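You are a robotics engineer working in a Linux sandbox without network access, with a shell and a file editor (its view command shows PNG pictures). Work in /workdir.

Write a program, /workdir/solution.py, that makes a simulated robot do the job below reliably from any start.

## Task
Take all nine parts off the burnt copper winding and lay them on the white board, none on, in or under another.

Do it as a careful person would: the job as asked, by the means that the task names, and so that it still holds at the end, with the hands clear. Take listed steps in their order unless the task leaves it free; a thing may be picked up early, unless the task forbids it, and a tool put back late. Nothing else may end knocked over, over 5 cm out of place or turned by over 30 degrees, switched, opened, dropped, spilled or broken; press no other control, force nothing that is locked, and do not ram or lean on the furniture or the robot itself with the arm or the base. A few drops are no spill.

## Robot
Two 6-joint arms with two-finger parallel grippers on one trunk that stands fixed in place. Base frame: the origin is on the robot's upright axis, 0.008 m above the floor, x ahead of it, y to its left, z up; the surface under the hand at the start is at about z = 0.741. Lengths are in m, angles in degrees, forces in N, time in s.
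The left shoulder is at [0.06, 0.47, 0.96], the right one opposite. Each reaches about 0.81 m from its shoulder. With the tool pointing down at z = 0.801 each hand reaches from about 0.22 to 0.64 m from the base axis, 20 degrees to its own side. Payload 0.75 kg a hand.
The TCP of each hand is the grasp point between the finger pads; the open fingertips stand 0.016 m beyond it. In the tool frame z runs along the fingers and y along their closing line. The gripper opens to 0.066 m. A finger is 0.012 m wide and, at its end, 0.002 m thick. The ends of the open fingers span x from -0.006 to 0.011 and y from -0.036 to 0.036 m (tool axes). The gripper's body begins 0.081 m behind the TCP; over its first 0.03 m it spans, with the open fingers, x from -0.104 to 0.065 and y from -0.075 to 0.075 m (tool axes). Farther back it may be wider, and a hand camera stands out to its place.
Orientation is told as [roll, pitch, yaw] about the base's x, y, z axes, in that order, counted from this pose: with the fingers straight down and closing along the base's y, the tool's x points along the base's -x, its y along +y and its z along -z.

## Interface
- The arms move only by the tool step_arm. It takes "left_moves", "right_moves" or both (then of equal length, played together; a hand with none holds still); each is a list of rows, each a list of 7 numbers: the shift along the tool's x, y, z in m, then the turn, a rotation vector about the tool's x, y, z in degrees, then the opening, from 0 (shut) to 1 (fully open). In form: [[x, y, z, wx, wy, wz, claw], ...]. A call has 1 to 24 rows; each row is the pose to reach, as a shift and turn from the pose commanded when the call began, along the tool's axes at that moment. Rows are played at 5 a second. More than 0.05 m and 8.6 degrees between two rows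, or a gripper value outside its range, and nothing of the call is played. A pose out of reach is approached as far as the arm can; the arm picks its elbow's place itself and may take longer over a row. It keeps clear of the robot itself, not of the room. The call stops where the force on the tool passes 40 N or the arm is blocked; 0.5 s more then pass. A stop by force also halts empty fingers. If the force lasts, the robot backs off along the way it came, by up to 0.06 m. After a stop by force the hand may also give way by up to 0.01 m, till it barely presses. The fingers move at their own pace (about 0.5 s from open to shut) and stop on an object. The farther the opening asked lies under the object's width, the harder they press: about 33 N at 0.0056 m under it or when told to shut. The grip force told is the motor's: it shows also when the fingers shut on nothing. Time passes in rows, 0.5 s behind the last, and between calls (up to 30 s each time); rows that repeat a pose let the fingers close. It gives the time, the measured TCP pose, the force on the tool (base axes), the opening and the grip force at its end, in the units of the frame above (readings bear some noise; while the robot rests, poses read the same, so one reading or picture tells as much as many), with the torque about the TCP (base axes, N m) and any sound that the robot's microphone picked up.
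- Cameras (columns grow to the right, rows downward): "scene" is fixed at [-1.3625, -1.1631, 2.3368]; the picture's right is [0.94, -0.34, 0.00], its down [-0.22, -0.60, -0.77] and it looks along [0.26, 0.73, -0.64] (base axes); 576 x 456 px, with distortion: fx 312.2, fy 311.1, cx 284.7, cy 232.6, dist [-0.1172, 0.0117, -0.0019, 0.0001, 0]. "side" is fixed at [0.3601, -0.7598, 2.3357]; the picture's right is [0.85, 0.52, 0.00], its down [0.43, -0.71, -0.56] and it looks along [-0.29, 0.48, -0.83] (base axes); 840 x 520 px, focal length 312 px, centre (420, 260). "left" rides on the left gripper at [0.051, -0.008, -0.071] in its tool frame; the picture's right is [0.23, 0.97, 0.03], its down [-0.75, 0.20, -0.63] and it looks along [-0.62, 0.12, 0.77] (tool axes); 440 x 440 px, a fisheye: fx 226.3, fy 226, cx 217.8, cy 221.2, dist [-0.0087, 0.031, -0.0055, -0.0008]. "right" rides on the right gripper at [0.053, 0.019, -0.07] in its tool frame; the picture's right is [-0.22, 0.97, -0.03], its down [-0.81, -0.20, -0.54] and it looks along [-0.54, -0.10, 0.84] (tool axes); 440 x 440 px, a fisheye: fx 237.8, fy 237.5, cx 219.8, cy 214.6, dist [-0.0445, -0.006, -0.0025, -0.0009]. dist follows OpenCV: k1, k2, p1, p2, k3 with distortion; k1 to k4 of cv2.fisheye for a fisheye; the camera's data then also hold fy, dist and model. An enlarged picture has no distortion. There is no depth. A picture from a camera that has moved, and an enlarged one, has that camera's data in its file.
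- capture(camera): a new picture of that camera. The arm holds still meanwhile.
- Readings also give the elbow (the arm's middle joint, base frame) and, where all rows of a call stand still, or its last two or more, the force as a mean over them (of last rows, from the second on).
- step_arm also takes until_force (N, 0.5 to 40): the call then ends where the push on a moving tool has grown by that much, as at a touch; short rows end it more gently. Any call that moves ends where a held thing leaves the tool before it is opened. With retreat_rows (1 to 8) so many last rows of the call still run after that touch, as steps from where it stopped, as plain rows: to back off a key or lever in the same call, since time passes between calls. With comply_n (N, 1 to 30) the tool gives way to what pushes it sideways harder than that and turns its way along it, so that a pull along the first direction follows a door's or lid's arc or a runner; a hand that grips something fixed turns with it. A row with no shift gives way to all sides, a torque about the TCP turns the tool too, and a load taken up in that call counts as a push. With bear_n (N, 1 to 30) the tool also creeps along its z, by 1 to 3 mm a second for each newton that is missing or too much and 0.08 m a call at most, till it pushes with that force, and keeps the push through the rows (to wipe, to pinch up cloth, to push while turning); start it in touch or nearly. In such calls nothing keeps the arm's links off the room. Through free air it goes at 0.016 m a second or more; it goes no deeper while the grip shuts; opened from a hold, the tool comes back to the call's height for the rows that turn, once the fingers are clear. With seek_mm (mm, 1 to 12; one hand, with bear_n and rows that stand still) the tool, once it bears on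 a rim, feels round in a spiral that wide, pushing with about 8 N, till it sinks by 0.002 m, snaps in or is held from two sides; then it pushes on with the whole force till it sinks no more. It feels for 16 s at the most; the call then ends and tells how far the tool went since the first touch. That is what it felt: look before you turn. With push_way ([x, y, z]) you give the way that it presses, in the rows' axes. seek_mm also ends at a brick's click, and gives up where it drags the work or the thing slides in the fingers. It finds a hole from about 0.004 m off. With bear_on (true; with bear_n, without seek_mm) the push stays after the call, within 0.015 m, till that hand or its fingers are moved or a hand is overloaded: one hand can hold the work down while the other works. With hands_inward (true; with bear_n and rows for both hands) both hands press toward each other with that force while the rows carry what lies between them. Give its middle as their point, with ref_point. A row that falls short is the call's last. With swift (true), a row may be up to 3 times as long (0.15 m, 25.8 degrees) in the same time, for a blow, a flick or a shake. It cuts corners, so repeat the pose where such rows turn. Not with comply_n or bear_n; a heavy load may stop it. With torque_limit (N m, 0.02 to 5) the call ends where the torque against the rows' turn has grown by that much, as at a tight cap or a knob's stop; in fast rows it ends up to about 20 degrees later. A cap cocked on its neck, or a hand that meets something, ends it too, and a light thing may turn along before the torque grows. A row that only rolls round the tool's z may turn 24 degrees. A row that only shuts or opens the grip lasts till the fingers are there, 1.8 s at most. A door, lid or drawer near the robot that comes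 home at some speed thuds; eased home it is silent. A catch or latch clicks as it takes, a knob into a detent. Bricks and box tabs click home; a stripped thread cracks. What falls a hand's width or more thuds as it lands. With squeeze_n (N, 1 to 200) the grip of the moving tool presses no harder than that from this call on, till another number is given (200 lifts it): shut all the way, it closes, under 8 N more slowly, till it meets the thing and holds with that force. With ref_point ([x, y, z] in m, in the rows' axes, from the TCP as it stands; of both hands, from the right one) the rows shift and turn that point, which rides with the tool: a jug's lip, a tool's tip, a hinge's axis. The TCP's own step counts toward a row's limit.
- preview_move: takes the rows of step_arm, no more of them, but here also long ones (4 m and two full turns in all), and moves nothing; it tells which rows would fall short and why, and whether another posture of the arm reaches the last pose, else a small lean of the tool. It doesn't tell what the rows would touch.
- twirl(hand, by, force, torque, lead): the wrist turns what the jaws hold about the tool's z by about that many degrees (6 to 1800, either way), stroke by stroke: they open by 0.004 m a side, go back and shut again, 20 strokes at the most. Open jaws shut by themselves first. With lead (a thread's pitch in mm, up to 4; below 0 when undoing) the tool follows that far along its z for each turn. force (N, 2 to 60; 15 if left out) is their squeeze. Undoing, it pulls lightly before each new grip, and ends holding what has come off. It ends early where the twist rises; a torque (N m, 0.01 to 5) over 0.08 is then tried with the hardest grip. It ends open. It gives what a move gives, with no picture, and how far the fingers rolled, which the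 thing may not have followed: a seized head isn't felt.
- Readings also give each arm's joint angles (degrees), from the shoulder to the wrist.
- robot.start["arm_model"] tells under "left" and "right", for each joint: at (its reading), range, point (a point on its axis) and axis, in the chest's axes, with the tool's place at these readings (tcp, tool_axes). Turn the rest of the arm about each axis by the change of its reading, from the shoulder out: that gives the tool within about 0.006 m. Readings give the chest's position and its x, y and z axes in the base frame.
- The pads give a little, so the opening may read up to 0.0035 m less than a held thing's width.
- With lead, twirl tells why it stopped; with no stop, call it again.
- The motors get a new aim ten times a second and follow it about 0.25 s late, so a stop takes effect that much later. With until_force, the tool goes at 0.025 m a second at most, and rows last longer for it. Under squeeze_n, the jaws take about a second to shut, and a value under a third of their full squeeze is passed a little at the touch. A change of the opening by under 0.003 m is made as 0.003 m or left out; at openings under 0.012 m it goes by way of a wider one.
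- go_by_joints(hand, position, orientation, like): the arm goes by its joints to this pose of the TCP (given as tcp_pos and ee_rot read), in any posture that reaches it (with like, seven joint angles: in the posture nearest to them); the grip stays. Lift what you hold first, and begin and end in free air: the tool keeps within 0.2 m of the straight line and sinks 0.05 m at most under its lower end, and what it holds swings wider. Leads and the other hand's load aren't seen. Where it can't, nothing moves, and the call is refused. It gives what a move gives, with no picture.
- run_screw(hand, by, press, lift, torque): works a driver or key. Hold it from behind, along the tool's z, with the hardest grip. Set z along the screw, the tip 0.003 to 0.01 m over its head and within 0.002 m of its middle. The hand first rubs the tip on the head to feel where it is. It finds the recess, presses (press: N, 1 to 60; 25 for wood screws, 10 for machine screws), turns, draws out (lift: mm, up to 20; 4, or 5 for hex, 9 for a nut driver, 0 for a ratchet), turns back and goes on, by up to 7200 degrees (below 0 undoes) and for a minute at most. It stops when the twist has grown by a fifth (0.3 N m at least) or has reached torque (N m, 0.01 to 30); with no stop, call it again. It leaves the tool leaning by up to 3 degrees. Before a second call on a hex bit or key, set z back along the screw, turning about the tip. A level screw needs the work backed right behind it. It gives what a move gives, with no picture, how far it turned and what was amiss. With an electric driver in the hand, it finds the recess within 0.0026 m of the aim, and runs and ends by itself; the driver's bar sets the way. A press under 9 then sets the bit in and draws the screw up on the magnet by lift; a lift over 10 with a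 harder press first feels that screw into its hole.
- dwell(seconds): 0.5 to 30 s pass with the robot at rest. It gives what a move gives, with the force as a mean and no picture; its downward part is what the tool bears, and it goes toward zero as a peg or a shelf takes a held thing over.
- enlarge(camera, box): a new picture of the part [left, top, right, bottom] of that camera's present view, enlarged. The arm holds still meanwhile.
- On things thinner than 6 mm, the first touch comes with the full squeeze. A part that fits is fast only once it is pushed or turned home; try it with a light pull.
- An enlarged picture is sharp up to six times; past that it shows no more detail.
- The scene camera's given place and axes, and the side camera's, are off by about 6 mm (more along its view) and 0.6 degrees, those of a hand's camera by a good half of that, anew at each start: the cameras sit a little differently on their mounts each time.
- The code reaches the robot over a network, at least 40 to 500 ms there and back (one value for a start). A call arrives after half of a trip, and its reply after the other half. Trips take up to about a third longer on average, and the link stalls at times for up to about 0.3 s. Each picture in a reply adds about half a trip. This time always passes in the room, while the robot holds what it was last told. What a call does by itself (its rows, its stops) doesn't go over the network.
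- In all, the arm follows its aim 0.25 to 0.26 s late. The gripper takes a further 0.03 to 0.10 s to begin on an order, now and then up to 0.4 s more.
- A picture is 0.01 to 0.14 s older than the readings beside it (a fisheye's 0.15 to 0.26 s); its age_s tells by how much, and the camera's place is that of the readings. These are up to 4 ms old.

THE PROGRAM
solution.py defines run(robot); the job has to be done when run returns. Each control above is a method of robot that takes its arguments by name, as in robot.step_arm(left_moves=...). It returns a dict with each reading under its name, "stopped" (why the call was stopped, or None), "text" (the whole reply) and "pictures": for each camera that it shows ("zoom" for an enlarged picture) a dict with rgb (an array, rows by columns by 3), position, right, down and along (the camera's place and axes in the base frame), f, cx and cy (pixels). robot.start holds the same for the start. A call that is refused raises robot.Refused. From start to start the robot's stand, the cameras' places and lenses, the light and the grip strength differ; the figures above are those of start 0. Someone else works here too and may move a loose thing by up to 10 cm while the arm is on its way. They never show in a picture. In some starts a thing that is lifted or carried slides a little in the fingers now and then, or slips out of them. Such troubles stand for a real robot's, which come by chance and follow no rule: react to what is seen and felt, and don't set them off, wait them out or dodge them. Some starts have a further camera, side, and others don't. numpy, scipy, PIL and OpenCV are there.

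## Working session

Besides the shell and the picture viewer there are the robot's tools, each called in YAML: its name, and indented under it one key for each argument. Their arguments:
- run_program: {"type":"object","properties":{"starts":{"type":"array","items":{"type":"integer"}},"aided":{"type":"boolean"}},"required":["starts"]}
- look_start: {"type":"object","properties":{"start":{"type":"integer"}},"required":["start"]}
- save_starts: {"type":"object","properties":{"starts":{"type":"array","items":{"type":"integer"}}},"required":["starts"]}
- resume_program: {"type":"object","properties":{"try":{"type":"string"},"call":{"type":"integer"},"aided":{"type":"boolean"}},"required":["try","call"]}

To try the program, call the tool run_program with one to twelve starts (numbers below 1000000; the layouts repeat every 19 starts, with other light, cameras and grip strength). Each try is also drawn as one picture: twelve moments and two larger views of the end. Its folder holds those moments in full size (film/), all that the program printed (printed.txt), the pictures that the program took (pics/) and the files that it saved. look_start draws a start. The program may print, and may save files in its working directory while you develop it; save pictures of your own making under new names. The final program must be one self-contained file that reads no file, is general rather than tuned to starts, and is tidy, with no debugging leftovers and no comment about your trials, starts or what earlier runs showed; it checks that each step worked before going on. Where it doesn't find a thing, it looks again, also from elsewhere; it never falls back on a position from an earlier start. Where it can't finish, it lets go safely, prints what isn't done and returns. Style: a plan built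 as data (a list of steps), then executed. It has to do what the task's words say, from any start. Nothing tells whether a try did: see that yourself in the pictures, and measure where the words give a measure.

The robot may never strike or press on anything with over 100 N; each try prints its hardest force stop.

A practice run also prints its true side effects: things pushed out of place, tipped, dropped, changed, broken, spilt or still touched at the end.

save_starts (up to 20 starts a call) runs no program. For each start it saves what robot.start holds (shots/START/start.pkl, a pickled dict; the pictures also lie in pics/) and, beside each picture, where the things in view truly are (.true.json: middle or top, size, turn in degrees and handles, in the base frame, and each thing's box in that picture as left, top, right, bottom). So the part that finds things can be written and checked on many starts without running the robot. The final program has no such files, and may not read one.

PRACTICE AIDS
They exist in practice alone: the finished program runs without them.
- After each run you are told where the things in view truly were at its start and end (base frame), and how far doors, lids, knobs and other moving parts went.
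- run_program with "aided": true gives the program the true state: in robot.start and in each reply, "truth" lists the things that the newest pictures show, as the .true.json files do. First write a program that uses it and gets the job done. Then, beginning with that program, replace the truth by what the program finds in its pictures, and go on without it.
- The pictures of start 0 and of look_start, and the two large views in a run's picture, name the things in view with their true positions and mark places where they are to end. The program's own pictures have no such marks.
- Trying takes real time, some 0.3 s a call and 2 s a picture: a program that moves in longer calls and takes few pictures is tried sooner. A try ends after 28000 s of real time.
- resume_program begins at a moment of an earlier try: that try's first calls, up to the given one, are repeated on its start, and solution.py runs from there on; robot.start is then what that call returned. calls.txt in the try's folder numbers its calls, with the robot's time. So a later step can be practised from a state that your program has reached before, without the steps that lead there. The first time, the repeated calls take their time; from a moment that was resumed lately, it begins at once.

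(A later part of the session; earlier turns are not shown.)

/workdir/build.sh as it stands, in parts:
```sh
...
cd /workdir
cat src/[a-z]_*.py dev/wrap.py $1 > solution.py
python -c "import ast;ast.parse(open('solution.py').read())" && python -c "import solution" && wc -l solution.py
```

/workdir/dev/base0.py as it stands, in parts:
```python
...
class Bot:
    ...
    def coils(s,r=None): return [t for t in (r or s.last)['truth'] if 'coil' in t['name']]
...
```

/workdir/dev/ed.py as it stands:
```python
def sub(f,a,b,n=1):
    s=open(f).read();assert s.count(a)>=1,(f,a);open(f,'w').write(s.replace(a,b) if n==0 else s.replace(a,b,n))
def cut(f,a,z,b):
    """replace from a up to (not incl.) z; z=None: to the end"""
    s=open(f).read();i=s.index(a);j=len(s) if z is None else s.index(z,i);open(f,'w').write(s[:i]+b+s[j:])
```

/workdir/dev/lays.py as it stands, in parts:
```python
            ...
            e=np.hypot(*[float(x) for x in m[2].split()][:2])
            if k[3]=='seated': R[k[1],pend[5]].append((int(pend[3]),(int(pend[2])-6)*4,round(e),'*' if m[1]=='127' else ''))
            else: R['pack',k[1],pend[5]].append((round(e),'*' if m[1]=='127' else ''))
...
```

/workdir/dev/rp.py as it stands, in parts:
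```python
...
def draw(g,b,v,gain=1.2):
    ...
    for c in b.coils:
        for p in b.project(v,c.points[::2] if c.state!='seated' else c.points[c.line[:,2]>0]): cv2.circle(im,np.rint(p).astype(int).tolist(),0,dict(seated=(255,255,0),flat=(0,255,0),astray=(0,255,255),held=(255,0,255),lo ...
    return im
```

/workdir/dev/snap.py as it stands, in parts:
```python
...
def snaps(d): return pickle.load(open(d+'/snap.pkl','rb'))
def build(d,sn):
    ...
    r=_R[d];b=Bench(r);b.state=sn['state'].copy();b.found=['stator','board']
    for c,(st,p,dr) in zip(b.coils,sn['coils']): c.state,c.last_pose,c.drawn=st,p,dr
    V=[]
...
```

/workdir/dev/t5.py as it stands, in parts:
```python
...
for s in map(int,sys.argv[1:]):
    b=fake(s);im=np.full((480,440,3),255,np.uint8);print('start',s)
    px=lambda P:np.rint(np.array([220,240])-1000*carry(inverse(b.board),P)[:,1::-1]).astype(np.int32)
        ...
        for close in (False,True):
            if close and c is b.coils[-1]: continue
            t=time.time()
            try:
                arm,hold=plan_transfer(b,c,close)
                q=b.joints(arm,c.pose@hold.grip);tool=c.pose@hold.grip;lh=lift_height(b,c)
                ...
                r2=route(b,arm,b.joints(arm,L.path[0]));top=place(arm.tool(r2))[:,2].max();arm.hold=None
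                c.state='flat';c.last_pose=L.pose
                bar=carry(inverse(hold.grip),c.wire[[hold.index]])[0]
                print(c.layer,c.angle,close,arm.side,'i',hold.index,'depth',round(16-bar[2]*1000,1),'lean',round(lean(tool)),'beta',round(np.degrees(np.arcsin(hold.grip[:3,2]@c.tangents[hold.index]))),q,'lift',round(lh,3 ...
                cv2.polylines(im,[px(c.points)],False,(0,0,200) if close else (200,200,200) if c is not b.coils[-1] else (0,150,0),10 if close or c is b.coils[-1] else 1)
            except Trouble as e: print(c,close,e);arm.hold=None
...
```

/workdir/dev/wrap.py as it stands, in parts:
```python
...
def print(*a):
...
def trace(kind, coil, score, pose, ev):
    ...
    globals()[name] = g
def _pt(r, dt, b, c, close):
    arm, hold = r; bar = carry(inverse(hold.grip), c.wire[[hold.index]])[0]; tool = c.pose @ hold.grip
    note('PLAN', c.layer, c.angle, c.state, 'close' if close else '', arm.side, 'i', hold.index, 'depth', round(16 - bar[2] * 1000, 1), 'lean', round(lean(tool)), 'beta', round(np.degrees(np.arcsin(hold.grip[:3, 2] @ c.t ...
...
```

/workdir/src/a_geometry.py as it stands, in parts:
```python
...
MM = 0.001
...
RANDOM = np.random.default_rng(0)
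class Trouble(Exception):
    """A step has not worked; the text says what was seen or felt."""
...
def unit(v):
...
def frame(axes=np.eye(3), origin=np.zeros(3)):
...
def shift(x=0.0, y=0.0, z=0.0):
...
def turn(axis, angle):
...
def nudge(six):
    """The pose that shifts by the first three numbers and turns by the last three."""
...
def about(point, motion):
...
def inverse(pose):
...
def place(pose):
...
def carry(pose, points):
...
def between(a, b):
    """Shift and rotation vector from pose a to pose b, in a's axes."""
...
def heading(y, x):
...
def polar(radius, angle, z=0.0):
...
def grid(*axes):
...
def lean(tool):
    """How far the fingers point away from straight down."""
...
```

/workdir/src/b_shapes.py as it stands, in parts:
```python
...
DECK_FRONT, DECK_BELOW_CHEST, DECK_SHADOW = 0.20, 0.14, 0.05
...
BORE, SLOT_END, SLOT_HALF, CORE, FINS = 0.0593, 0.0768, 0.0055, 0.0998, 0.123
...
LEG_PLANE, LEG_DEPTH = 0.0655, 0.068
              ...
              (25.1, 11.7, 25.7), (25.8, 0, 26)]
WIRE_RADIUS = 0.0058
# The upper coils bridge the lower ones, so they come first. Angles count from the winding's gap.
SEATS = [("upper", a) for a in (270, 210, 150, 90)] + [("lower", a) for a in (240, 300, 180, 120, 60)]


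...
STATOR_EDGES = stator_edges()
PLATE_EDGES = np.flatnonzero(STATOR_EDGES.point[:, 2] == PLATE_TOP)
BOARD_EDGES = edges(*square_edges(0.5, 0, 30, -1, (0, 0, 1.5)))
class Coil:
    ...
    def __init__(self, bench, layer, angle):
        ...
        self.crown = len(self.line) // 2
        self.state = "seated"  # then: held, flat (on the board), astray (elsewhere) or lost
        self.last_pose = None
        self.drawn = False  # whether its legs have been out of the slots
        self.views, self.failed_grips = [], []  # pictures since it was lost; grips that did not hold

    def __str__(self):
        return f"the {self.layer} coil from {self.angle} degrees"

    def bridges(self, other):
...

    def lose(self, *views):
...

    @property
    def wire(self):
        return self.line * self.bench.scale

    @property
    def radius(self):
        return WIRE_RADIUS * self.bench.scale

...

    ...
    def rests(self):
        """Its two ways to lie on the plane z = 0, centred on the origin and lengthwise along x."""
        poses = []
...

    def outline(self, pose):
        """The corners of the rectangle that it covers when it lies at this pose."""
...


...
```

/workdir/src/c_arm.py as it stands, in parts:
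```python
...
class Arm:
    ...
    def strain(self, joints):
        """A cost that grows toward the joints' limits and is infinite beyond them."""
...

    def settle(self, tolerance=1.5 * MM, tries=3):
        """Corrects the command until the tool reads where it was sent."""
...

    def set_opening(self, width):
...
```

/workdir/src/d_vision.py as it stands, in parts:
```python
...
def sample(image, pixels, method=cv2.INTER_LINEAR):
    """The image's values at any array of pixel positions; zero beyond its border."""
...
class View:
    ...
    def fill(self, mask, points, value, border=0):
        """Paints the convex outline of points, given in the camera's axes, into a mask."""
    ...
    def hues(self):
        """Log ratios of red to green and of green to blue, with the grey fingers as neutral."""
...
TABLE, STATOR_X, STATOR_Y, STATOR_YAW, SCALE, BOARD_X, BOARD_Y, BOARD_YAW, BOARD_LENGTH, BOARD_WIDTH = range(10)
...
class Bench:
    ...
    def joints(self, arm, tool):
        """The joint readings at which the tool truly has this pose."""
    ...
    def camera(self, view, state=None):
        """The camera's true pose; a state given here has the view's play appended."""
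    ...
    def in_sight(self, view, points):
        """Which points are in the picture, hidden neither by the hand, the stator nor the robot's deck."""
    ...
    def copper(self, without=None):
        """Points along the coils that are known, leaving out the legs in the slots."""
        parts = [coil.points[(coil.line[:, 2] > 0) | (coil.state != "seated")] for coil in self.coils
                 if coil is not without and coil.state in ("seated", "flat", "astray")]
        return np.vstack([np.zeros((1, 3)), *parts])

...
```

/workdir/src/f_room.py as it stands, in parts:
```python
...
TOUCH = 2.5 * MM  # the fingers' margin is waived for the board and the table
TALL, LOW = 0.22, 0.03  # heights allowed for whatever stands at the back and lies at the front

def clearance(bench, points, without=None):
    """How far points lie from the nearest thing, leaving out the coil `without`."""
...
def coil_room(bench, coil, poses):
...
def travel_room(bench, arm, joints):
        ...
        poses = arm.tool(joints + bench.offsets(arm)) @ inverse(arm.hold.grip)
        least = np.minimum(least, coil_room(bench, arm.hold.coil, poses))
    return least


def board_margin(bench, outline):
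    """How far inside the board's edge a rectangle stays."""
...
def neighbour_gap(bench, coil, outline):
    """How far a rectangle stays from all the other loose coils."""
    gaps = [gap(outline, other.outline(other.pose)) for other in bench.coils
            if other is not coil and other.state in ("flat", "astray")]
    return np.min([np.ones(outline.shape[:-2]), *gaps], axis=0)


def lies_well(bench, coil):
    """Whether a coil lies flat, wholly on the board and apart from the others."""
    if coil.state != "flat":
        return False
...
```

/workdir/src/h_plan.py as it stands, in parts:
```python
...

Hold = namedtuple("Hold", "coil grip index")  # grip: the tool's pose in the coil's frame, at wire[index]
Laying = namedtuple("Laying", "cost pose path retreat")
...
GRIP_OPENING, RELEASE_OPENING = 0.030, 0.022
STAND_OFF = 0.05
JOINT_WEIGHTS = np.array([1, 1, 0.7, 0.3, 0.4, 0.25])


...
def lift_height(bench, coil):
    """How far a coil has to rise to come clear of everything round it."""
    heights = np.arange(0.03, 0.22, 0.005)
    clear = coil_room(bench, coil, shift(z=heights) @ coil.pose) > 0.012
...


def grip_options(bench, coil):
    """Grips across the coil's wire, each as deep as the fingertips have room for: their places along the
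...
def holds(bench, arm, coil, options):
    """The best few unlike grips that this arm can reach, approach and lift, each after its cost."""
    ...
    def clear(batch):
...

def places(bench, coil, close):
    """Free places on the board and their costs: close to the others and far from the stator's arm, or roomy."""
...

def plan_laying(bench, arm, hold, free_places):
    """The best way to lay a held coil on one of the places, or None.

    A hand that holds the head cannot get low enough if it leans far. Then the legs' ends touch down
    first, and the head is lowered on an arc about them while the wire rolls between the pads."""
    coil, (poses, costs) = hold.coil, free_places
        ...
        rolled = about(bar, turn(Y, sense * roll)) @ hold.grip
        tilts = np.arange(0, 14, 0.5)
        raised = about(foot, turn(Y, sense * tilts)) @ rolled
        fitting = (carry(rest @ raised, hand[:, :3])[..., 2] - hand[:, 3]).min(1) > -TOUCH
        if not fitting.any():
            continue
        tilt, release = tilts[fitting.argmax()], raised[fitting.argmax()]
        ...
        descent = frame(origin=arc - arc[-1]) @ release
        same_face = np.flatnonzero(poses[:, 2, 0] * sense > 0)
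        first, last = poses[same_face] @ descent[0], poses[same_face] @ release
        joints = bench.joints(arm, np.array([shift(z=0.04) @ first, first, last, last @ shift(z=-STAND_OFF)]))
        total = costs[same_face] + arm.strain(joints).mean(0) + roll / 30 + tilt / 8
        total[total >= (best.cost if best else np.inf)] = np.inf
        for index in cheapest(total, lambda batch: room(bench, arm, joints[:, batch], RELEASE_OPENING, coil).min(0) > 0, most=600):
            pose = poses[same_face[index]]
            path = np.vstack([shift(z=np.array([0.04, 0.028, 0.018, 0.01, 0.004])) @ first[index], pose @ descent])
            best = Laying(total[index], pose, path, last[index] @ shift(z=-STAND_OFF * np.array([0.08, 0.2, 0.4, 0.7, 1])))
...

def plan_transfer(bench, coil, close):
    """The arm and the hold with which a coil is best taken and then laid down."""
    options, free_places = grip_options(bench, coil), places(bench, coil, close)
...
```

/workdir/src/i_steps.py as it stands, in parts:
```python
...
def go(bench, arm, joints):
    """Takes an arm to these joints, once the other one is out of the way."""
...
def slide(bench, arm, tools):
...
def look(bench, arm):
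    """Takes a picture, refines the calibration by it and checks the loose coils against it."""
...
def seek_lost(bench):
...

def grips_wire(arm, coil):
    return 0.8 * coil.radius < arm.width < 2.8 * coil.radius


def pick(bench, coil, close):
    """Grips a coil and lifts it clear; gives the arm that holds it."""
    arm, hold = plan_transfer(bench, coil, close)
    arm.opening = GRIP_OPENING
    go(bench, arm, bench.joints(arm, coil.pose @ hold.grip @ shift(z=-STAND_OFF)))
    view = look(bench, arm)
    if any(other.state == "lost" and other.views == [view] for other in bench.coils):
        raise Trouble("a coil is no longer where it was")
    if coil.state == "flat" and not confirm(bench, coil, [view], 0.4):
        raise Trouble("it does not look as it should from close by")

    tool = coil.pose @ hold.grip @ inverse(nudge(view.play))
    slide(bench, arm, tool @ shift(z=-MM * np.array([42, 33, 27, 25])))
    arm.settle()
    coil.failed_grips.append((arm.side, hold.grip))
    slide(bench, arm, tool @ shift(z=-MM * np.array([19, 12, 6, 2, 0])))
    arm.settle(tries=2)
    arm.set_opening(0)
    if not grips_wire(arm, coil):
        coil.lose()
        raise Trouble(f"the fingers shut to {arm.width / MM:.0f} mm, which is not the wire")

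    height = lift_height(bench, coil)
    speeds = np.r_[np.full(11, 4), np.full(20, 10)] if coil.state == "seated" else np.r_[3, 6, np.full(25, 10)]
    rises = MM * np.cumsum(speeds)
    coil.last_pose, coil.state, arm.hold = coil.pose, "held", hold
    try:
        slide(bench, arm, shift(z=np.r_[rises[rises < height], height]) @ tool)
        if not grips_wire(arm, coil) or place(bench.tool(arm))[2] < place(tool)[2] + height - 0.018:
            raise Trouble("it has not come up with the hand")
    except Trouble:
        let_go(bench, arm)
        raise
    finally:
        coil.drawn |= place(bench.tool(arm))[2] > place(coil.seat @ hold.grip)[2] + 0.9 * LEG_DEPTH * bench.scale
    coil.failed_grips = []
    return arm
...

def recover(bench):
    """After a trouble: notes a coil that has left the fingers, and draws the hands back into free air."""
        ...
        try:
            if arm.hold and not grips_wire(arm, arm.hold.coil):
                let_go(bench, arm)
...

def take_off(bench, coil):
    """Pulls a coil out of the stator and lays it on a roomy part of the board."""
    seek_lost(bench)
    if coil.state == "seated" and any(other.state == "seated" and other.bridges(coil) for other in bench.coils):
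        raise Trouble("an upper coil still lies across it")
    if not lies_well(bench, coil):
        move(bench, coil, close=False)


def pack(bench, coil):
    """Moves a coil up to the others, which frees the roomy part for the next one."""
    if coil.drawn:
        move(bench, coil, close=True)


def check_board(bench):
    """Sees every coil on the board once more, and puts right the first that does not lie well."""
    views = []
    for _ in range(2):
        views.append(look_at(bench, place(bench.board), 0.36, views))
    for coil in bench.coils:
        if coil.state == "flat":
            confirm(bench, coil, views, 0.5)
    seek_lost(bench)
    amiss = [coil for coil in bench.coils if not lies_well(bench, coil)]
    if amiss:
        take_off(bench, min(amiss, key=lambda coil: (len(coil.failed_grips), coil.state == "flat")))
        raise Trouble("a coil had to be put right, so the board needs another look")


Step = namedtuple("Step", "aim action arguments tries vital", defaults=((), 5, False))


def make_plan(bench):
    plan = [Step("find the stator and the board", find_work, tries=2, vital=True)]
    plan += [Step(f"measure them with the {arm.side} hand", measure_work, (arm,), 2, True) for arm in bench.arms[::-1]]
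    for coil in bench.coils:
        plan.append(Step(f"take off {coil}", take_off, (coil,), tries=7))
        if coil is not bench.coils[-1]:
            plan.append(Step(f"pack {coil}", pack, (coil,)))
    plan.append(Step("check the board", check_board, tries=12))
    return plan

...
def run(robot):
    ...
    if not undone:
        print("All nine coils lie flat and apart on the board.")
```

View /workdir/tmp/m.png

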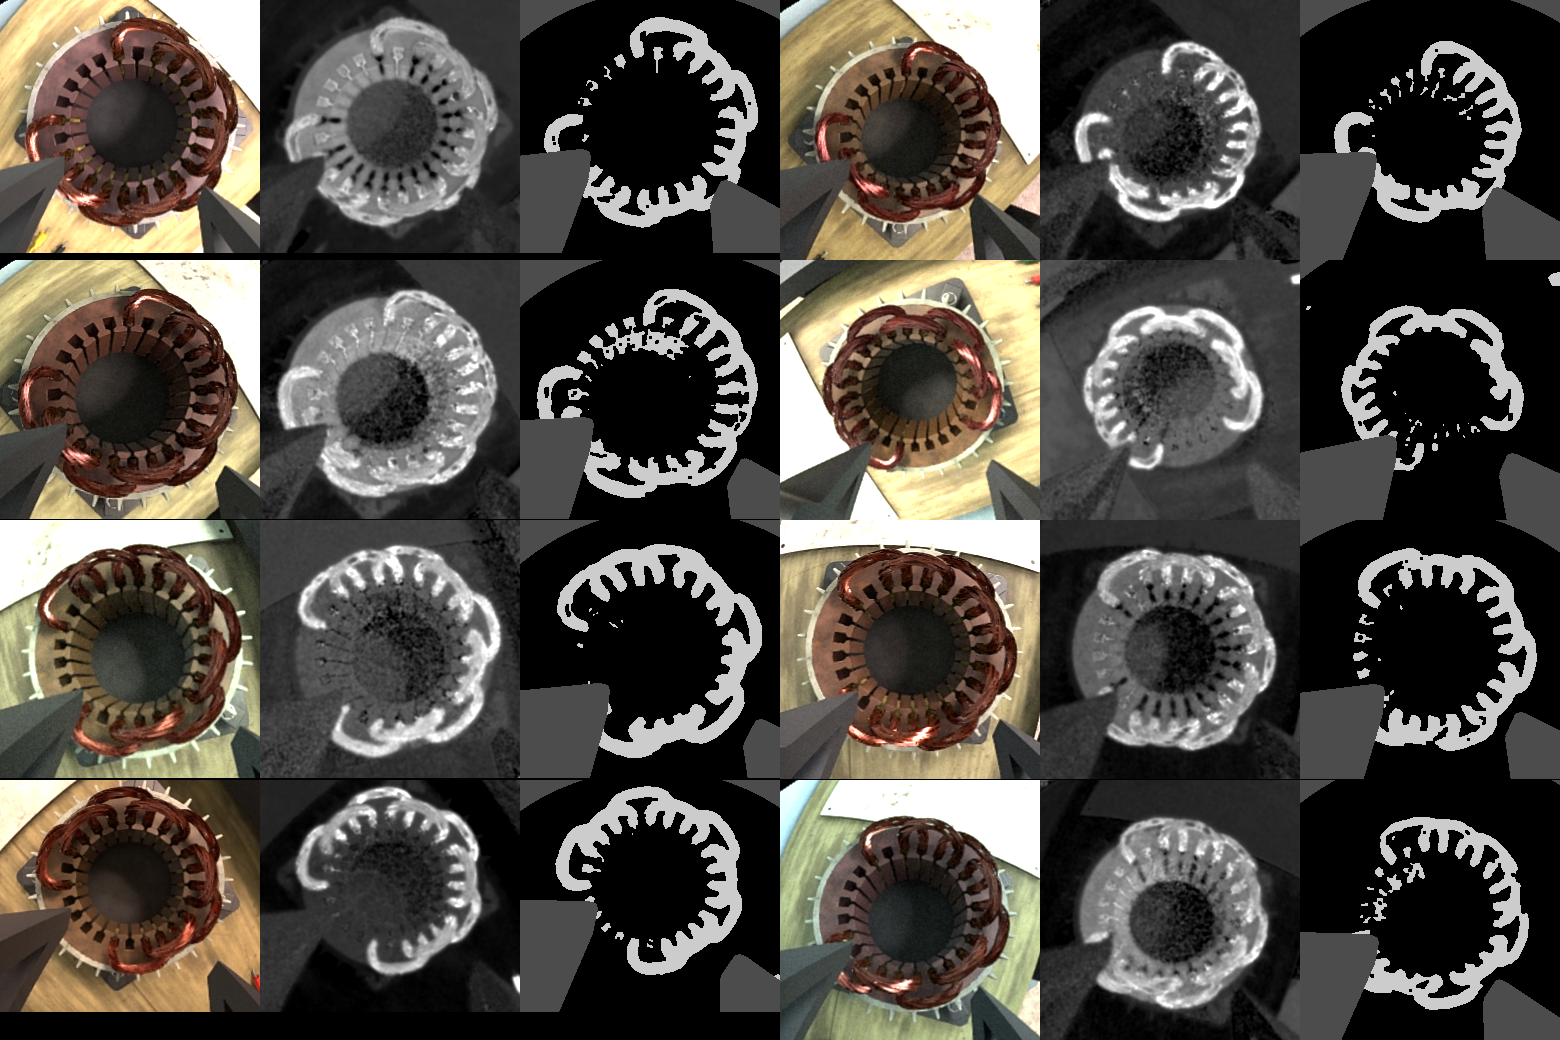

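```bash
cd /workdir && cat > src/g_coils.py <<'E'


# ---------------------------------------------------------------- finding the coils

SLIDING = np.array([MM, MM, 0, 0, 0, 1.2])
TUMBLING = np.array([MM, MM, MM, 1.5, 1.5, 1.5])
THINNEST = 2.4  # pixels of radius under which a wire no longer shows its colour
Fit = namedtuple("Fit", "score pose")


def best_fit(fits):
    return max(fits, key=lambda fit: fit.score)


def copper_depth(bench, view):
    """How many pixels deep each pixel lies within copper, which is redder than what it lies on;
    below zero outside it."""
    red, yellow = (cv2.GaussianBlur(hue, (0, 0), 0.7) for hue in view.hues())
    redness, square = red - 0.65 * yellow, np.ones((7, 7))

    def area(pose, outline):
        mask = np.zeros_like(view.free)
        view.fill(mask, carry(inverse(bench.camera(view)) @ pose, outline), 1, 1)
        return (mask & view.free) > 0

    ring = polar(bench.scale, np.arange(0, 360, 6))
    table, board = (area(bench.board, BOARD_EDGES.point * np.r_[2 * bench.board_half + more, 0])
                    for more in ((0.04, 0.8), 0))
    housing = area(bench.stator, np.vstack([FINS * ring, bench.scale * STATOR_EDGES.point[PLATE_EDGES]]))
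    ground = np.full_like(redness, 0.1)
    for surface in (table & ~board, board, housing):
        if surface.sum() > 300:
            ground[surface] = np.percentile(redness[surface], 30 if surface is housing else 50)
            ground[surface] += 0 if surface is board else 0.05
    excess = redness - cv2.dilate(ground, square)
    mask = excess > np.maximum(0.08, 0.3 * cv2.dilate(excess, square))
    core = area(bench.stator, CORE * ring)
    if core.any():  # the iron is reddish too
        mask[core] = red[core] > np.percentile(red[core], 45) + 0.13
    mask = cv2.morphologyEx(mask.astype(np.uint8), cv2.MORPH_CLOSE, np.ones((3, 3)))
    within, beyond = (cv2.distanceTransform(m, cv2.DIST_L2, 5) for m in (mask, 1 - mask))
    return cv2.GaussianBlur(within - beyond + 0.5 - mask, (0, 0), 0.8)


class Evidence:
    """What some pictures say about where one coil is. Copper that other coils explain does not count."""

    def __init__(self, bench, coil, views):
        self.bench, self.coil, self.views = bench, coil, views
        self.wire = coil.wire[::3]
        self.past_ends = coil.wire[[0, -1]] - 2.5 * coil.radius * Z
        held = [other.points for other in bench.coils if other is not coil and other.state == "held"]
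        self.unexplained = [self.mask_without(view, np.vstack([bench.copper(coil), *held])) for view in views]

    def mask_without(self, view, copper):
        mask = np.ones_like(view.free)
        for pixel, radius in zip(*self.discs(view, copper)):
            cv2.circle(mask, np.rint(pixel).astype(int).tolist(), int(1.3 * radius + 1.5), 0, -1)
        return mask

    def discs(self, view, points):
        """Where the wire would show at these points, and its radius there in pixels."""
        local = carry(inverse(self.bench.camera(view)), points)
        return view.pixels(local), view.focal[0] * self.coil.radius / np.linalg.norm(local, axis=-1)

    def depths(self, points):
        """For each picture, how deep the points lie in copper (in wire radii), and which of them it shows."""
        depths, seen = [], []
        for view, unexplained in zip(self.views, self.unexplained):
            pixels, radii = self.discs(view, points)
            depths.append(sample(view.copper, pixels) / radii)
            seen.append(self.bench.in_sight(view, points) & (radii > THINNEST)
                        & (sample(unexplained, pixels, cv2.INTER_NEAREST) > 0))
        return np.array(depths), np.array(seen)

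    def likeness(self, points, freedom=SLIDING):
        """How much each point looks like the middle of a wire. A wide red area says nothing, and in
        free space it takes two pictures to speak for a point."""
        depths, seen = self.depths(points)
        votes = np.interp(depths, (-6, -1, 0.4, 0.9, 1.6, 2.5), (-2, -1, 0.7, 1, 1, 0)) * seen
        doubted = 0.8 * np.maximum(votes.max(0), 0) if freedom is TUMBLING else 0
        return (votes.sum(0) - doubted) / (seen.sum(0) + 1)

    def score(self, poses, freedom):
        score = self.likeness(carry(poses, self.wire), freedom).mean(-1)
        score -= 0.15 * np.maximum(self.likeness(carry(poses, self.past_ends), freedom), 0).mean(-1)
        if freedom is TUMBLING:  # it has to rest on something, and not within it
            score -= 30 * np.maximum(np.abs(coil_room(self.bench, self.coil, poses)) - 4 * MM, 0)
        return score

    def refine(self, poses, freedom, steps=(6, 4, 3, 2, 1, 0.5)):
        """The best fit near these seeds."""
        size = np.count_nonzero(freedom)
        for step in steps:
            best = poses[np.argsort(-self.score(poses, freedom))[:int(10 + 2 * step * size)]]
            parents = np.resize(best, (150 * size, 4, 4))
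            motions = nudge(RANDOM.normal(size=(len(parents), 6)) * freedom * step)
            poses = np.vstack([best, about(carry(parents, self.wire).mean(1), motions) @ parents])
        return best_fit(map(Fit, self.score(poses, freedom), poses))

    def verdict(self, pose, pictures=1):
        """The share of the coil that so many pictures would show at this pose, and how much of what
        they show there is copper."""
        depths, seen = self.depths(carry(pose, self.coil.wire))
        return (seen.sum(0) >= pictures).mean(), ((depths > -0.2) & seen).sum() / max(seen.sum(), 1)

    def confirms(self, pose, share, pictures=1):
        shown, agreeing = self.verdict(pose, pictures)
        return shown >= share and agreeing > 0.9 and self.likeness(carry(pose, self.past_ends)).min() < 0.2

    def refutes(self, pose):
        shown, agreeing = self.verdict(pose)
        return shown >= 0.3 and agreeing < 0.6

    def seeds(self, points, turns, freedom):
        """Poses with these orientations that put the wire through those points that look most like it."""
        likeness = self.likeness(points, freedom)
        anchors = points[likeness >= min(max(0.45 * likeness.max(), np.sort(likeness)[-1500]), likeness.max())]
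        poses = turns @ frame(origin=-RANDOM.choice(self.coil.wire, len(turns)))
        return frame(origin=RANDOM.choice(anchors, len(turns))) @ poses

    def fit_nearby(self):
        return self.refine(self.coil.pose[None], SLIDING, (1.5, 1.2, 0.8, 0.4))

    def fit_seated(self):
        """The best fit with the legs in their slots."""
        rises = np.arange(0, LEG_DEPTH, 2 * MM) * self.bench.scale
        poses = shift(z=rises) @ self.coil.seat
        return best_fit(map(Fit, self.score(poses, SLIDING) + 0.08 * (rises == 0), poses))

    def fit_lying(self, everywhere):
        """The best fit at rest on the board, either near the coil's last pose or all over the board."""
        bench, coil, fits = self.bench, self.coil, []
        points = np.stack(grid(*(np.arange(-half, half, 4 * MM) for half in bench.board_half), coil.radius), 1)
        for rest in bench.board @ coil.rests:
            if everywhere:
                turns = turn(Z, RANDOM.uniform(0, 360, 6000)) @ frame(rest[:3, :3])
                seeds = self.seeds(carry(bench.board, points), turns, SLIDING)
            else:
                seeds = turn(Z, [heading(*coil.pose[1::-1, 2]) - heading(*rest[1::-1, 2])]) @ rest
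                seeds[:, :3, 3] = place(coil.pose)
            seeds[:, 2, 3] = rest[2, 3]
            score, pose = self.refine(seeds, SLIDING)
            fits.append(Fit(score + 0.02 * np.sign(pose[2, 0] * coil.pose[2, 0]), pose))
        return best_fit(fits)

    def fit_anywhere(self, hints):
        """The best fit in any pose on or near the stator and the board."""
        bench, table = self.bench, self.bench.state[TABLE]
        spans = np.arange(-0.3, 0.3, 0.006), np.arange(-0.5, 0.5, 0.006), np.arange(0.006, 0.22, 0.008)
        points = np.stack(grid(*spans), 1) + np.r_[(place(bench.stator) + place(bench.board))[:2] / 2, table]
        points = points[(np.linalg.norm((points - place(bench.stator))[:, :2], axis=1) < 0.26)
                        | (board_margin(bench, points[:, None]) > -0.1) & (points[:, 2] < table + 0.08)]
        turns = frame(Rotation.from_quat(RANDOM.normal(size=(30000, 4))).as_matrix())
        seeds = self.seeds(points[clearance(bench, points, self.coil) > 0], turns, TUMBLING)
        return best_fit(self.refine(part, TUMBLING, (8, 6, 4, 3, 2, 1.5, 1, 0.5))
                        for part in (*np.array(hints)[:, None], *np.split(seeds, 3)))


def locate(bench, coil):
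    """Seeks a lost coil in the pictures taken since: in its slots, lying on the board, or in any pose.
    Such a pose counts only once a further picture has led to it again."""
    evidence = Evidence(bench, coil, coil.views)
    if not coil.drawn:
        trace("seat", coil, *evidence.fit_seated(), evidence)
        coil.state, coil.last_pose = "seated", evidence.fit_seated().pose
        return
    for everywhere in (False, True):
        score, pose = evidence.fit_lying(everywhere)
        trace("wide" if everywhere else "flat", coil, score, pose, evidence)
        free = board_margin(bench, coil.outline(pose)) > -0.02 and coil_room(bench, coil, pose) > -3 * MM
        if free and score > 0.25 and evidence.confirms(pose, 0.6):
            coil.state, coil.last_pose = "lying", pose
            return
    if len(coil.views) > 2:
        score, pose = evidence.fit_anywhere([pose, coil.pose, coil.seat])
        trace("free", coil, score, pose, evidence)
        if score > 0.1 and evidence.confirms(pose, 0.3, pictures=2):
            again = np.linalg.norm(carry(pose, coil.wire)[coil.crown] - coil.points[coil.crown]) < 6 * MM
            if again and Evidence(bench, coil, coil.views[-1:]).verdict(pose)[0] > 0.2:
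                coil.state = "astray"
            coil.last_pose = pose


def track(bench, view):
    """Checks the loose coils against a new picture; one that is no longer in its place counts as lost."""
    for coil in bench.coils:
        if coil.loose and unit(place(bench.camera(view)) - coil.points.mean(0))[2] > 0.55:
            evidence = Evidence(bench, coil, [view])
            if evidence.refutes(coil.pose) and evidence.refutes(evidence.fit_nearby().pose):
                trace("gone", coil, 0, coil.pose, evidence)
                coil.lose(view)


def confirm(bench, coil, views, share):
    """Tells whether the pictures show at least this share of a lying coil, about where it was.
    If so its pose is refined; if not it counts as lost."""
    evidence = Evidence(bench, coil, views)
    pose = evidence.fit_nearby().pose
    trace("near", coil, 0, pose, evidence)
    if evidence.confirms(pose, share):
        coil.last_pose = pose
    else:
        coil.lose(*views)
    return coil.state == "lying"
E
python - <<'E'
import sys;sys.path.insert(0,'dev')
from ed import *
b='src/b_shapes.py'
sub(b,'''# then: held, flat (on the board), astray (elsewhere) or lost''','''# then: held, lying (at rest on the board), astray (in any other pose) or lost''')
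sub(b,'''        self.views, self.failed_grips = [], []  # pictures since it was lost; grips that did not hold
''','''        self.views, self.failed_grips = [], []  # pictures since it was lost; grips that did not hold
        self.tries = 0  # how often the robot has set out to move it
''')
cut(b,'''        """Its two ways to lie''','''    def outline''','''        """Its ways to lie on the plane z = 0, centred on the origin and lengthwise along x."""
        poses = turn(Y, RESTS[self.layer])
        points = carry(poses, self.wire)
        low, high = points.min(1).T, points.max(1).T
        return shift(-(low[0] + high[0]) / 2, 0, self.radius - low[2]) @ poses

''')
sub(b,'''WIRE_RADIUS = 0.0058
''','''WIRE_RADIUS = 0.0058
# How far a coil is tipped when at rest. A lower one on its back may rock onto its bent head.
RESTS = {"upper": (87, -90), "lower": (74, -91, -128)}
''')
sub(b,'''    @property
    def wire(self):''','''    @property
    def loose(self):
        return self.state in ("lying", "astray")

    @property
    def wire(self):''')
sub('src/d_vision.py','coil.state in ("seated", "flat", "astray")','(coil.loose or coil.state == "seated")')
f='src/f_room.py'
sub(f,'other.state in ("flat", "astray")','other.loose')
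sub(f,'coil.state != "flat"','coil.state != "lying"')
sub(f,'Whether a coil lies flat, wholly','Whether a coil lies wholly')
sub(f,'coil_room(bench, arm.hold.coil, poses))','coil_room(bench, arm.hold.coil, poses) - DROOP)')
sub(f,'''TALL, LOW =''','''DROOP = 0.025  # by so much a held coil may hang lower than it was gripped
TALL, LOW =''')
h='src/h_plan.py'
sub(h,'''heights = np.arange(0.03, 0.22, 0.005)''','''heights = np.arange(0.055, 0.22, 0.005)''')
cut(h,'def places(','def plan_laying','''def crowding(bench, outline):
    """How much a rectangle is in the way: how far it lies from the board's corner farthest from the
    stator and the robot."""
    away = np.sign(bench.state[BOARD_Y] - bench.state[STATOR_Y])
    corners = carry(inverse(bench.board), outline)
    return -40 * (away * corners[..., 1]).min(-1) - 25 * corners[..., 0].min(-1)


def places(bench, coil, close):
    """Free places on the board and their costs: either close to the other coils, or roomy."""
    step, yaws = (0.008, np.arange(0, 360, 90)) if close else (0.02, np.arange(0, 360, 15))
    x, y, yaw = grid(*(np.arange(-half + 0.04, half - 0.04, step) for half in bench.board_half), yaws)
    poses = np.vstack([bench.board @ shift(x, y) @ turn(Z, yaw) @ rest for rest in coil.rests])
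    outlines = coil.outline(poses)
    rocking = (coil.layer == "lower") & (poses[:, 2, 0] > 0.95)
    outlines[rocking, 2:] += ROCKING * poses[rocking, None, :3, 2]
    margin, apart = board_margin(bench, outlines), neighbour_gap(bench, coil, outlines)
    spare = np.min([margin, apart, outlines[..., 0].min(1) - DECK_FRONT + 0.01], axis=0)
    if close:
        costs = crowding(bench, outlines) + 1500 * np.maximum(0.018 - spare, 0)
    else:
        costs = 12 * np.maximum(1 - spare / 0.05, 0) ** 2 + rocking
    return poses[spare > 0.008], costs[spare > 0.008]


''')
sub(h,'''STAND_OFF = 0.05
''','''STAND_OFF = 0.05
ROCKING = 0.008  # by so much a coil moves toward its head if it rocks onto it
''')
sub(h,'''    A hand that holds the head cannot get low enough if it leans far. Then the legs' ends touch down
    first, and the head is lowered on an arc about them while the wire rolls between the pads."""''','''    A hand that leans far cannot get low enough, and its lower finger would drag the coil along. So the
    legs' ends touch down first, and the head is lowered on an arc while the wire rolls between the pads."""''')
sub(h,'''        tilts = np.arange(0, 14, 0.5)
''','''        on_feet = rest[2, 2] > -0.3
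        tilts = np.arange(0, 14 if on_feet else 0.1, 0.5)
''')
sub(h,'''        if not fitting.any():
            continue''','''        if not fitting.any() or roll and not on_feet:
            continue''')
sub(h,'''        same_face = np.flatnonzero(poses[:, 2, 0] * sense > 0)
        first, last = poses[same_face] @ descent[0], poses[same_face] @ release''','''        alike = np.flatnonzero(poses[:, 2, :3] @ rest[2, :3] > 0.999)
        if lean(rest @ release) > 58 or not len(alike):
            continue
        first, last = poses[alike] @ descent[0], poses[alike] @ release''')
sub(h,'''        total = costs[same_face] + arm.strain(joints).mean(0) + roll / 30 + tilt / 8
''','''        total = costs[alike] + arm.strain(joints).mean(0) + roll / 30 + tilt / 8
        total += (max(lean(rest @ release) - 40, 0) / 8) ** 2
''')
sub(h,'poses[same_face[index]]','poses[alike[index]]')
sub(h,'np.array([shift(z=0.04) @ first,','np.array([shift(z=LOWERING[0]) @ first,')
sub(h,'shift(z=np.array([0.04, 0.028, 0.018, 0.01, 0.004]))','shift(z=LOWERING)')
sub(h,'''ROCKING = 0.008''','''LOWERING = MM * np.array([55, 40, 28, 18, 10, 4])
ROCKING = 0.008''')
cut(h,'def plan_transfer',None,'''def plan_transfer(bench, coil):
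    """The arm and the hold with which a coil is best taken, and whether it is to go close to the others."""
    options = grip_options(bench, coil)
    for close in (True, False) if coil.state == "lying" else (False,):
        plans, free_places = [], places(bench, coil, close)
        least = np.min(free_places[1], initial=np.inf)
        for arm in bench.arms:
            for cost, hold in holds(bench, arm, coil, options):
                cost += sum(2 for side, grip in coil.failed_grips
                            if side == arm.side and np.linalg.norm(between(grip, hold.grip)[1]) < 20)
                if cost + least < min((plan[0] for plan in plans), default=np.inf):
                    laying = plan_laying(bench, arm, hold, free_places)
                    if laying:
                        plans.append((cost + laying.cost, arm, hold._replace(close=close)))
        if plans:
            return min(plans, key=lambda plan: plan[0])[1:]
    raise Trouble(f"no hand can both grip {coil} and lay it down")
''')
sub(h,'''Hold = namedtuple("Hold", "coil grip index")  # grip: the tool's pose in the coil's frame, at wire[index]''','''# grip: the tool's pose in the coil's frame, at wire[index]; close: whether it is to go close to the others
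Hold = namedtuple("Hold", "coil grip index close", defaults=(False,))''')
sub(h,'''The arm and the hold with which a coil is best taken, and whether it is to go close to the others.''','''The arm and the hold with which a coil is best taken and then laid down.''')
i='src/i_steps.py'
cut(i,'def grips_wire','def recover','''def grips_wire(arm, coil):
    return 2 * MM < arm.width < 3 * coil.radius


def moved_since(bench, view):
    return [coil for coil in bench.coils if coil.state == "lost" and coil.views == [view]]


def pick(bench, coil):
    """Grips a coil and lifts it clear; gives the arm that holds it."""
    coil.tries += 1
    arm, hold = plan_transfer(bench, coil)
    arm.opening = GRIP_OPENING
    go(bench, arm, bench.joints(arm, coil.pose @ hold.grip @ shift(z=-STAND_OFF)))
    view = look(bench, arm)
    if coil.state == "lying":
        confirm(bench, coil, [view], 0.3)
    for other in moved_since(bench, view):
        raise Trouble(f"{other} is no longer where it was")

    tool = coil.pose @ hold.grip @ inverse(nudge(view.play))
    slide(bench, arm, tool @ shift(z=-MM * np.array([42, 33, 27, 25])))
    arm.settle(tolerance=2 * MM)
    coil.failed_grips.append((arm.side, hold.grip))
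    height = lift_height(bench, coil)
    speeds = np.r_[np.full(11, 4), np.full(20, 10)] if coil.state == "seated" else np.r_[3, 6, np.full(25, 10)]
    rises = MM * np.cumsum(speeds)
    coil.lose()
    slide(bench, arm, tool @ shift(z=-MM * np.array([19, 12, 6, 2, 0])))
    arm.settle(tolerance=1.5 * MM)
    arm.set_opening(0)
    if not grips_wire(arm, coil):
        raise Trouble(f"the fingers shut to {arm.width / MM:.0f} mm, which is not the wire of {coil}")

    coil.state, arm.hold = "held", hold
    try:
        slide(bench, arm, shift(z=np.r_[rises[rises < height], height]) @ tool)
        if not grips_wire(arm, coil) or place(bench.tool(arm))[2] < place(tool)[2] + height - 0.018:
            raise Trouble(f"{coil} has not come up with the hand")
    finally:
        coil.drawn |= place(bench.tool(arm))[2] > place(coil.seat @ hold.grip)[2] + 0.9 * LEG_DEPTH * bench.scale
    coil.failed_grips = []
    return arm


def lay(bench, arm):
    """Lays the held coil on a free place of the board and draws the hand back."""
    coil = arm.hold.coil
    for _ in range(3):
        laying = plan_laying(bench, arm, arm.hold, places(bench, coil, arm.hold.close))
        laying = laying or plan_laying(bench, arm, arm.hold, places(bench, coil, not arm.hold.close))
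        if not laying:
            raise Trouble(f"no free place for {coil} is in reach")
        go(bench, arm, bench.joints(arm, laying.path[0]))
        view = look(bench, arm)
        if not moved_since(bench, view):
            break
        seek_lost(bench)
    else:
        raise Trouble("the coils on the board keep moving")
    if not grips_wire(arm, coil):
        raise Trouble(f"{coil} has slipped out of the fingers")

    correction = inverse(nudge(view.play))
    slide(bench, arm, laying.path[:4] @ correction)
    arm.settle(tolerance=2.5 * MM)
    slide(bench, arm, laying.path[4:] @ correction)
    let_go(bench, arm)
    coil.last_pose = laying.pose
    slide(bench, arm, laying.retreat @ correction)


def let_go(bench, arm):
    """Opens the fingers; the coil counts as lost until it is seen again."""
    coil = arm.hold.coil
    coil.last_pose, arm.hold = bench.tool(arm) @ inverse(arm.hold.grip), None
    coil.lose()
    arm.set_opening(RELEASE_OPENING)


def move(bench, coil):
    """Brings a coil onto the board, or on it up to the others, and sees where it has come to lie."""
    lay(bench, pick(bench, coil))
    seek_lost(bench)


def catch_up(bench):
    """Finishes what a trouble has left open: a coil that is still held, or one that is lost."""
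    for arm in bench.arms:
        if arm.hold:
            lay(bench, arm)
    seek_lost(bench)


''')
sub(i,'''            if arm.hold and not grips_wire(arm, arm.hold.coil):''','''            if arm.hold and not (grips_wire(arm, arm.hold.coil) and arm.hold.coil.drawn):''')
cut(i,'def take_off','Step = ','''def take_off(bench, coil):
    """Pulls a coil out of the stator and lays it on a roomy part of the board."""
    catch_up(bench)
    if coil.state == "seated":
        if any(other.state == "seated" and other.bridges(coil) for other in bench.coils):
            raise Trouble("an upper coil still lies across it")
        move(bench, coil)


def in_the_way(bench, coil):
    """Whether a lying coil takes up room that the next one needs, and has a better place to go to."""
    if coil.tries > 3 or all(other.drawn for other in bench.coils):
        return False
    return crowding(bench, coil.outline(coil.pose)) > np.min(places(bench, coil, True)[1], initial=np.inf) + 1.5


def tidy(bench):
    """Moves coils until all the loose ones lie well and leave room for the next."""
    catch_up(bench)
    for _ in range(4):
        amiss = [coil for coil in bench.coils if coil.loose and not lies_well(bench, coil)]
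        amiss = amiss or [coil for coil in bench.coils if coil.loose and in_the_way(bench, coil)]
        if not amiss:
            return
        move(bench, min(amiss, key=lambda coil: coil.tries - 2 * (coil.state == "astray")))
    raise Trouble("the coils do not yet lie well")


def check_board(bench):
    """Sees every coil on the board once more, and puts right what is amiss."""
    catch_up(bench)
    views = []
    for _ in range(3):
        views.append(look_at(bench, place(bench.board), 0.34, views))
    for coil in bench.coils:
        if coil.state == "lying":
            confirm(bench, coil, views, 0.6)
        elif coil.state != "seated":
            coil.lose()
    if not all(lies_well(bench, coil) for coil in bench.coils):
        for coil in bench.coils:
            take_off(bench, coil)
            tidy(bench)
        raise Trouble("not all coils lay well, so the board needs another look")


''')
cut(i,'''        plan.append(Step(f"take off''','''    return plan''','''        plan += [Step(f"take off {coil}", take_off, (coil,)), Step("tidy the board", tidy)]
    plan.append(Step("check the board", check_board, tries=6))
''')
sub(i,'All nine coils lie flat and apart on the board.','All nine coils lie apart on the board.')
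sub('src/c_arm.py','def settle(self, tolerance=1.5 * MM, tries=3):','def settle(self, tolerance, tries=2):')
w='dev/wrap.py'
sub(w,'def _pt(r, dt, b, c, close):\n    arm, hold = r;','def _pt(r, dt, b, c):\n    arm, hold = r; close = hold.close;')
t='dev/t5.py'
sub(t,"plan_transfer(b,c,close)","plan_transfer(b,c)");sub(t,"c.state='flat'","c.state='lying';c.drawn=True");sub(t,"[a-h]_","[a-i]_")
sub(t,"if close and c is b.coils[-1]: continue","if close and not in_the_way(b,c): cv2.polylines(im,[px(c.points)],False,(0,150,0),10);continue")
cut(t,"                print(c.layer","                cv2.polylines(im,[px(c.points)],False,(0,0,200)","""                print(f"{'  pack' if close else c.layer[0]+str(c.angle)} {arm.side[0]} grip{lean(tool):.0f} cost{L.cost:.1f} roll{4*(len(L.path)-7)} lean{lean(L.path[-1]):.0f} f{L.pose[2,0]:.1f} top{top:.2f}" if not close else f"(p{arm.side[0]}{L.pose[2,0]:.1f})",end=' | ')\n""")
sub(t,"print('start',s)","print('\\nstart',s)")
sub('dev/snap.py',"c.state,c.last_pose,c.drawn=st,p,dr","c.state,c.last_pose,c.drawn=st.replace('flat','lying'),p,dr")
sub('dev/rp.py',"flat=(0,255,0)","flat=(0,255,0),lying=(0,255,0)")
sub('dev/lays.py',"int(pend[2])-6","int(pend[2])-7")
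E
time python dev/t5.py 6 12 8 1
```

```text
start 6
u270 r grip46 cost0.6 roll0 lean41 f1.0 top1.05 | (pr1.0) | u210 r grip45 cost0.6 roll0 lean41 f1.0 top1.13 | (pr1.0) | u150 l grip30 cost1.7 roll12 lean41 f1.0 top1.06 | (pr1.0) | u90 l grip23 cost2.6 roll12 lean48 f1.0 top1.09 | (pr1.0) | l240 r grip30 cost2.0 roll28 lean31 f1.0 top1.01 | (pr1.0) | l300 l grip30 cost2.1 roll0 lean35 f-1.0 top1.08 | (pr-1.0) | l180 l grip15 cost2.7 roll12 lean35 f-1.0 top0.99 | (pr-1.0) | l120 l grip15 cost3.3 roll12 lean35 f-1.0 top0.99 | (pr-1.0) | l60 l grip30 cost7.4 roll60 lean42 f1.0 top1.06 | 
start 12
u270 r grip53 cost0.6 roll0 lean33 f1.0 top1.04 | (pr1.0) | u210 r grip53 cost0.6 roll0 lean33 f1.0 top1.04 | (pr1.0) | u150 r grip58 cost1.0 roll0 lean39 f-1.0 top1.06 | (pr-1.0) | u90 r grip46 cost1.0 roll0 lean35 f-1.0 top1.13 | (pr-1.0) | l240 r grip23 cost2.0 roll28 lean39 f1.0 top1.00 | (pr1.0) | l300 r grip25 cost2.0 roll28 lean40 f1.0 top1.01 | (pr1.0) | l180 r grip25 cost2.0 roll28 lean40 f1.0 top1.01 | (pr1.0) | l120 l grip18 cost2.8 roll12 lean35 f-1.0 top0.98 | (pr-1.0) | l60 l grip37 cost3.6 roll12 lean39 f-1.0 top0.98 | 
start 8
u270 l grip30 cost1.2 roll12 lean40 f1.0 top1.03 | (pr1.0) | u210 l grip38 cost1.0 roll0 lean42 f-1.0 top1.04 | (pr-1.0) | u150 l grip30 cost1.5 roll12 lean34 f-1.0 top1.05 | (pr-1.0) | u90 l grip38 cost1.0 roll0 lean42 f-1.0 top1.01 | (pr-1.0) | l240 l grip23 cost1.3 roll0 lean41 f-1.0 top1.05 | (pr-1.0) | l300 l grip15 cost1.8 roll12 lean34 f-1.0 top0.98 | (pr-1.0) | l180 l grip23 cost1.4 roll0 lean41 f-1.0 top0.96 | (pr-1.0) | l120 l grip15 cost2.3 roll28 lean20 f-1.0 top0.99 | (pl-1.0) | l60 l grip15 cost2.3 roll28 lean20 f-1.0 top0.97 | 
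start 1
u270 r grip53 cost0.6 roll0 lean33 f1.0 top1.06 | (pr1.0) | u210 r grip53 cost0.6 roll0 lean33 f1.0 top1.03 | (pr1.0) | u150 l grip30 cost1.4 roll12 lean40 f1.0 top1.04 | (pr1.0) | u90 l grip23 cost2.1 roll28 lean33 f1.0 top1.07 | (pr1.0) | l240 l grip30 cost1.4 roll0 lean35 f-1.0 top1.05 | (pr-1.0) | l300 l grip30 cost1.5 roll0 lean35 f-1.0 top1.03 | (pr-1.0) | l180 l grip15 cost2.1 roll12 lean35 f-1.0 top0.98 | (pr-1.0) | l120 l grip15 cost3.1 roll12 lean35 f-1.0 top1.00 | (pr-1.0) | l60 l grip18 cost2.9 roll12 lean35 f-1.0 top1.01 | 
real	1m22.822s
user	1m20.672s
sys	0m1.701s
```

View /workdir/tmp/m.png

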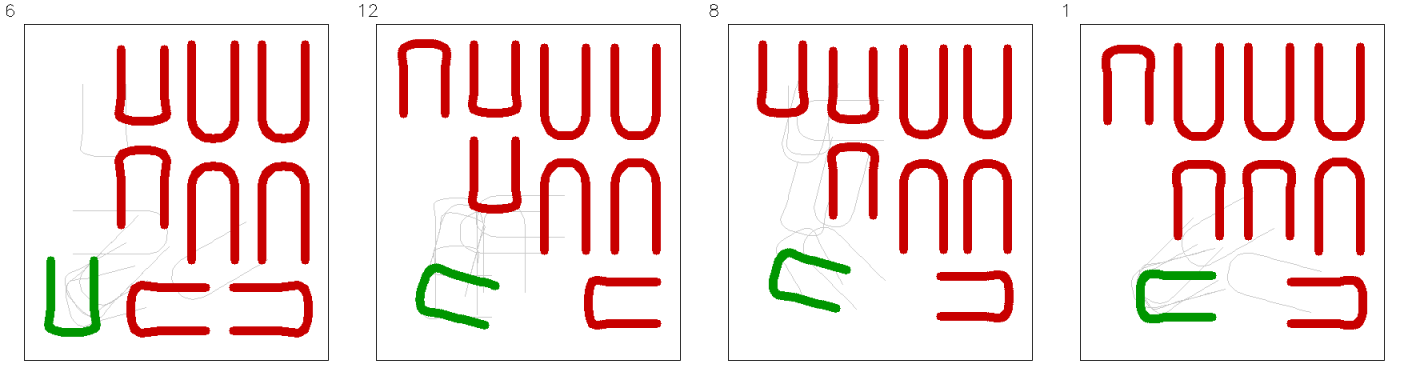

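```bash
cd /workdir && sed -i 's/(240, 300, 180, 120, 60)\]/(60, 300, 120, 180, 240)]/' src/b_shapes.py && cat > dev/t16.py <<'E'
from snap import *
def centre(c): w=c.wire;return carry(c.pose,((w.min(0)+w.max(0))/2)[None])[0]
LOG=[]
def trace(kind,coil,score,pose,ev): LOG.append((kind,round(float(score),2),*np.round(ev.verdict(pose),2).tolist()))
import snap;snap.trace=trace
for d in sorted(glob.glob(f'runs/{sys.argv[1]}*')):
    n=0;sc=[];t=time.time()
    for sn in snaps(d):
        if sn['kind']=='flat' and len(sn['views'])==2:
            b,c,V=build(d,sn);LOG.clear();locate(b,c);n+=1
            T=min([t for t in V[-1].truth+V[0].truth if 'coil' in t['name']],key=lambda t:np.linalg.norm(centre(c)-t['centre']))
            if c.state!='lying' or np.linalg.norm(centre(c)-T['centre'])>.014 or abs(180-lean(c.pose)-T['tilt'])>6: print(d,sn['call'],c,c.state,LOG,(centre(c)-T['centre'])*1000,round(180-lean(c.pose)),T['tilt'])
            else: sc.append(LOG[-1][1:])
    print(d,n,np.min(sc,0).tolist(),np.median(sc,0).tolist(),round((time.time()-t)/n,1),flush=True)
E
(python dev/t5.py 6 12 5 10 > tmp/t5.txt &) ; time python dev/t16.py 007; sleep 20; sed 's/(p[^)]*) |//g; s/ top[0-9.]*//g' tmp/t5.txt
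```

```text
runs/007_start0 22 [0.4, 1.0, 0.93] [0.54, 1.0, 1.0] 0.2
runs/007_start1 21 [0.53, 1.0, 1.0] [0.55, 1.0, 1.0] 0.2
runs/007_start12 17 [0.53, 1.0, 1.0] [0.55, 1.0, 1.0] 0.2
runs/007_start2 304 the upper coil from 90 degrees lost [('flat', -0.9, 1.0, 0.12), ('wide', 0.08, 0.21, 1.0)] [-51.7 130.9 -19.7] 135 0
runs/007_start2 429 the lower coil from 300 degrees lost [('flat', 0.58, 1.0, 1.0), ('wide', 0.58, 1.0, 1.0)] [-5.7  1.9 -7.6] 74 77
runs/007_start2 30 [0.44, 1.0, 0.95] [0.56, 1.0, 1.0] 0.2
runs/007_start3 32 [0.44, 1.0, 1.0] [0.55, 1.0, 1.0] 0.2
runs/007_start4 17 [0.54, 1.0, 1.0] [0.57, 1.0, 1.0] 0.2
runs/007_start5 20 [0.53, 1.0, 1.0] [0.555, 1.0, 1.0] 0.2
runs/007_start6 29 [0.43, 1.0, 0.99] [0.56, 1.0, 1.0] 0.2
real	0m37.963s
user	0m37.066s
sys	0m0.387s
```

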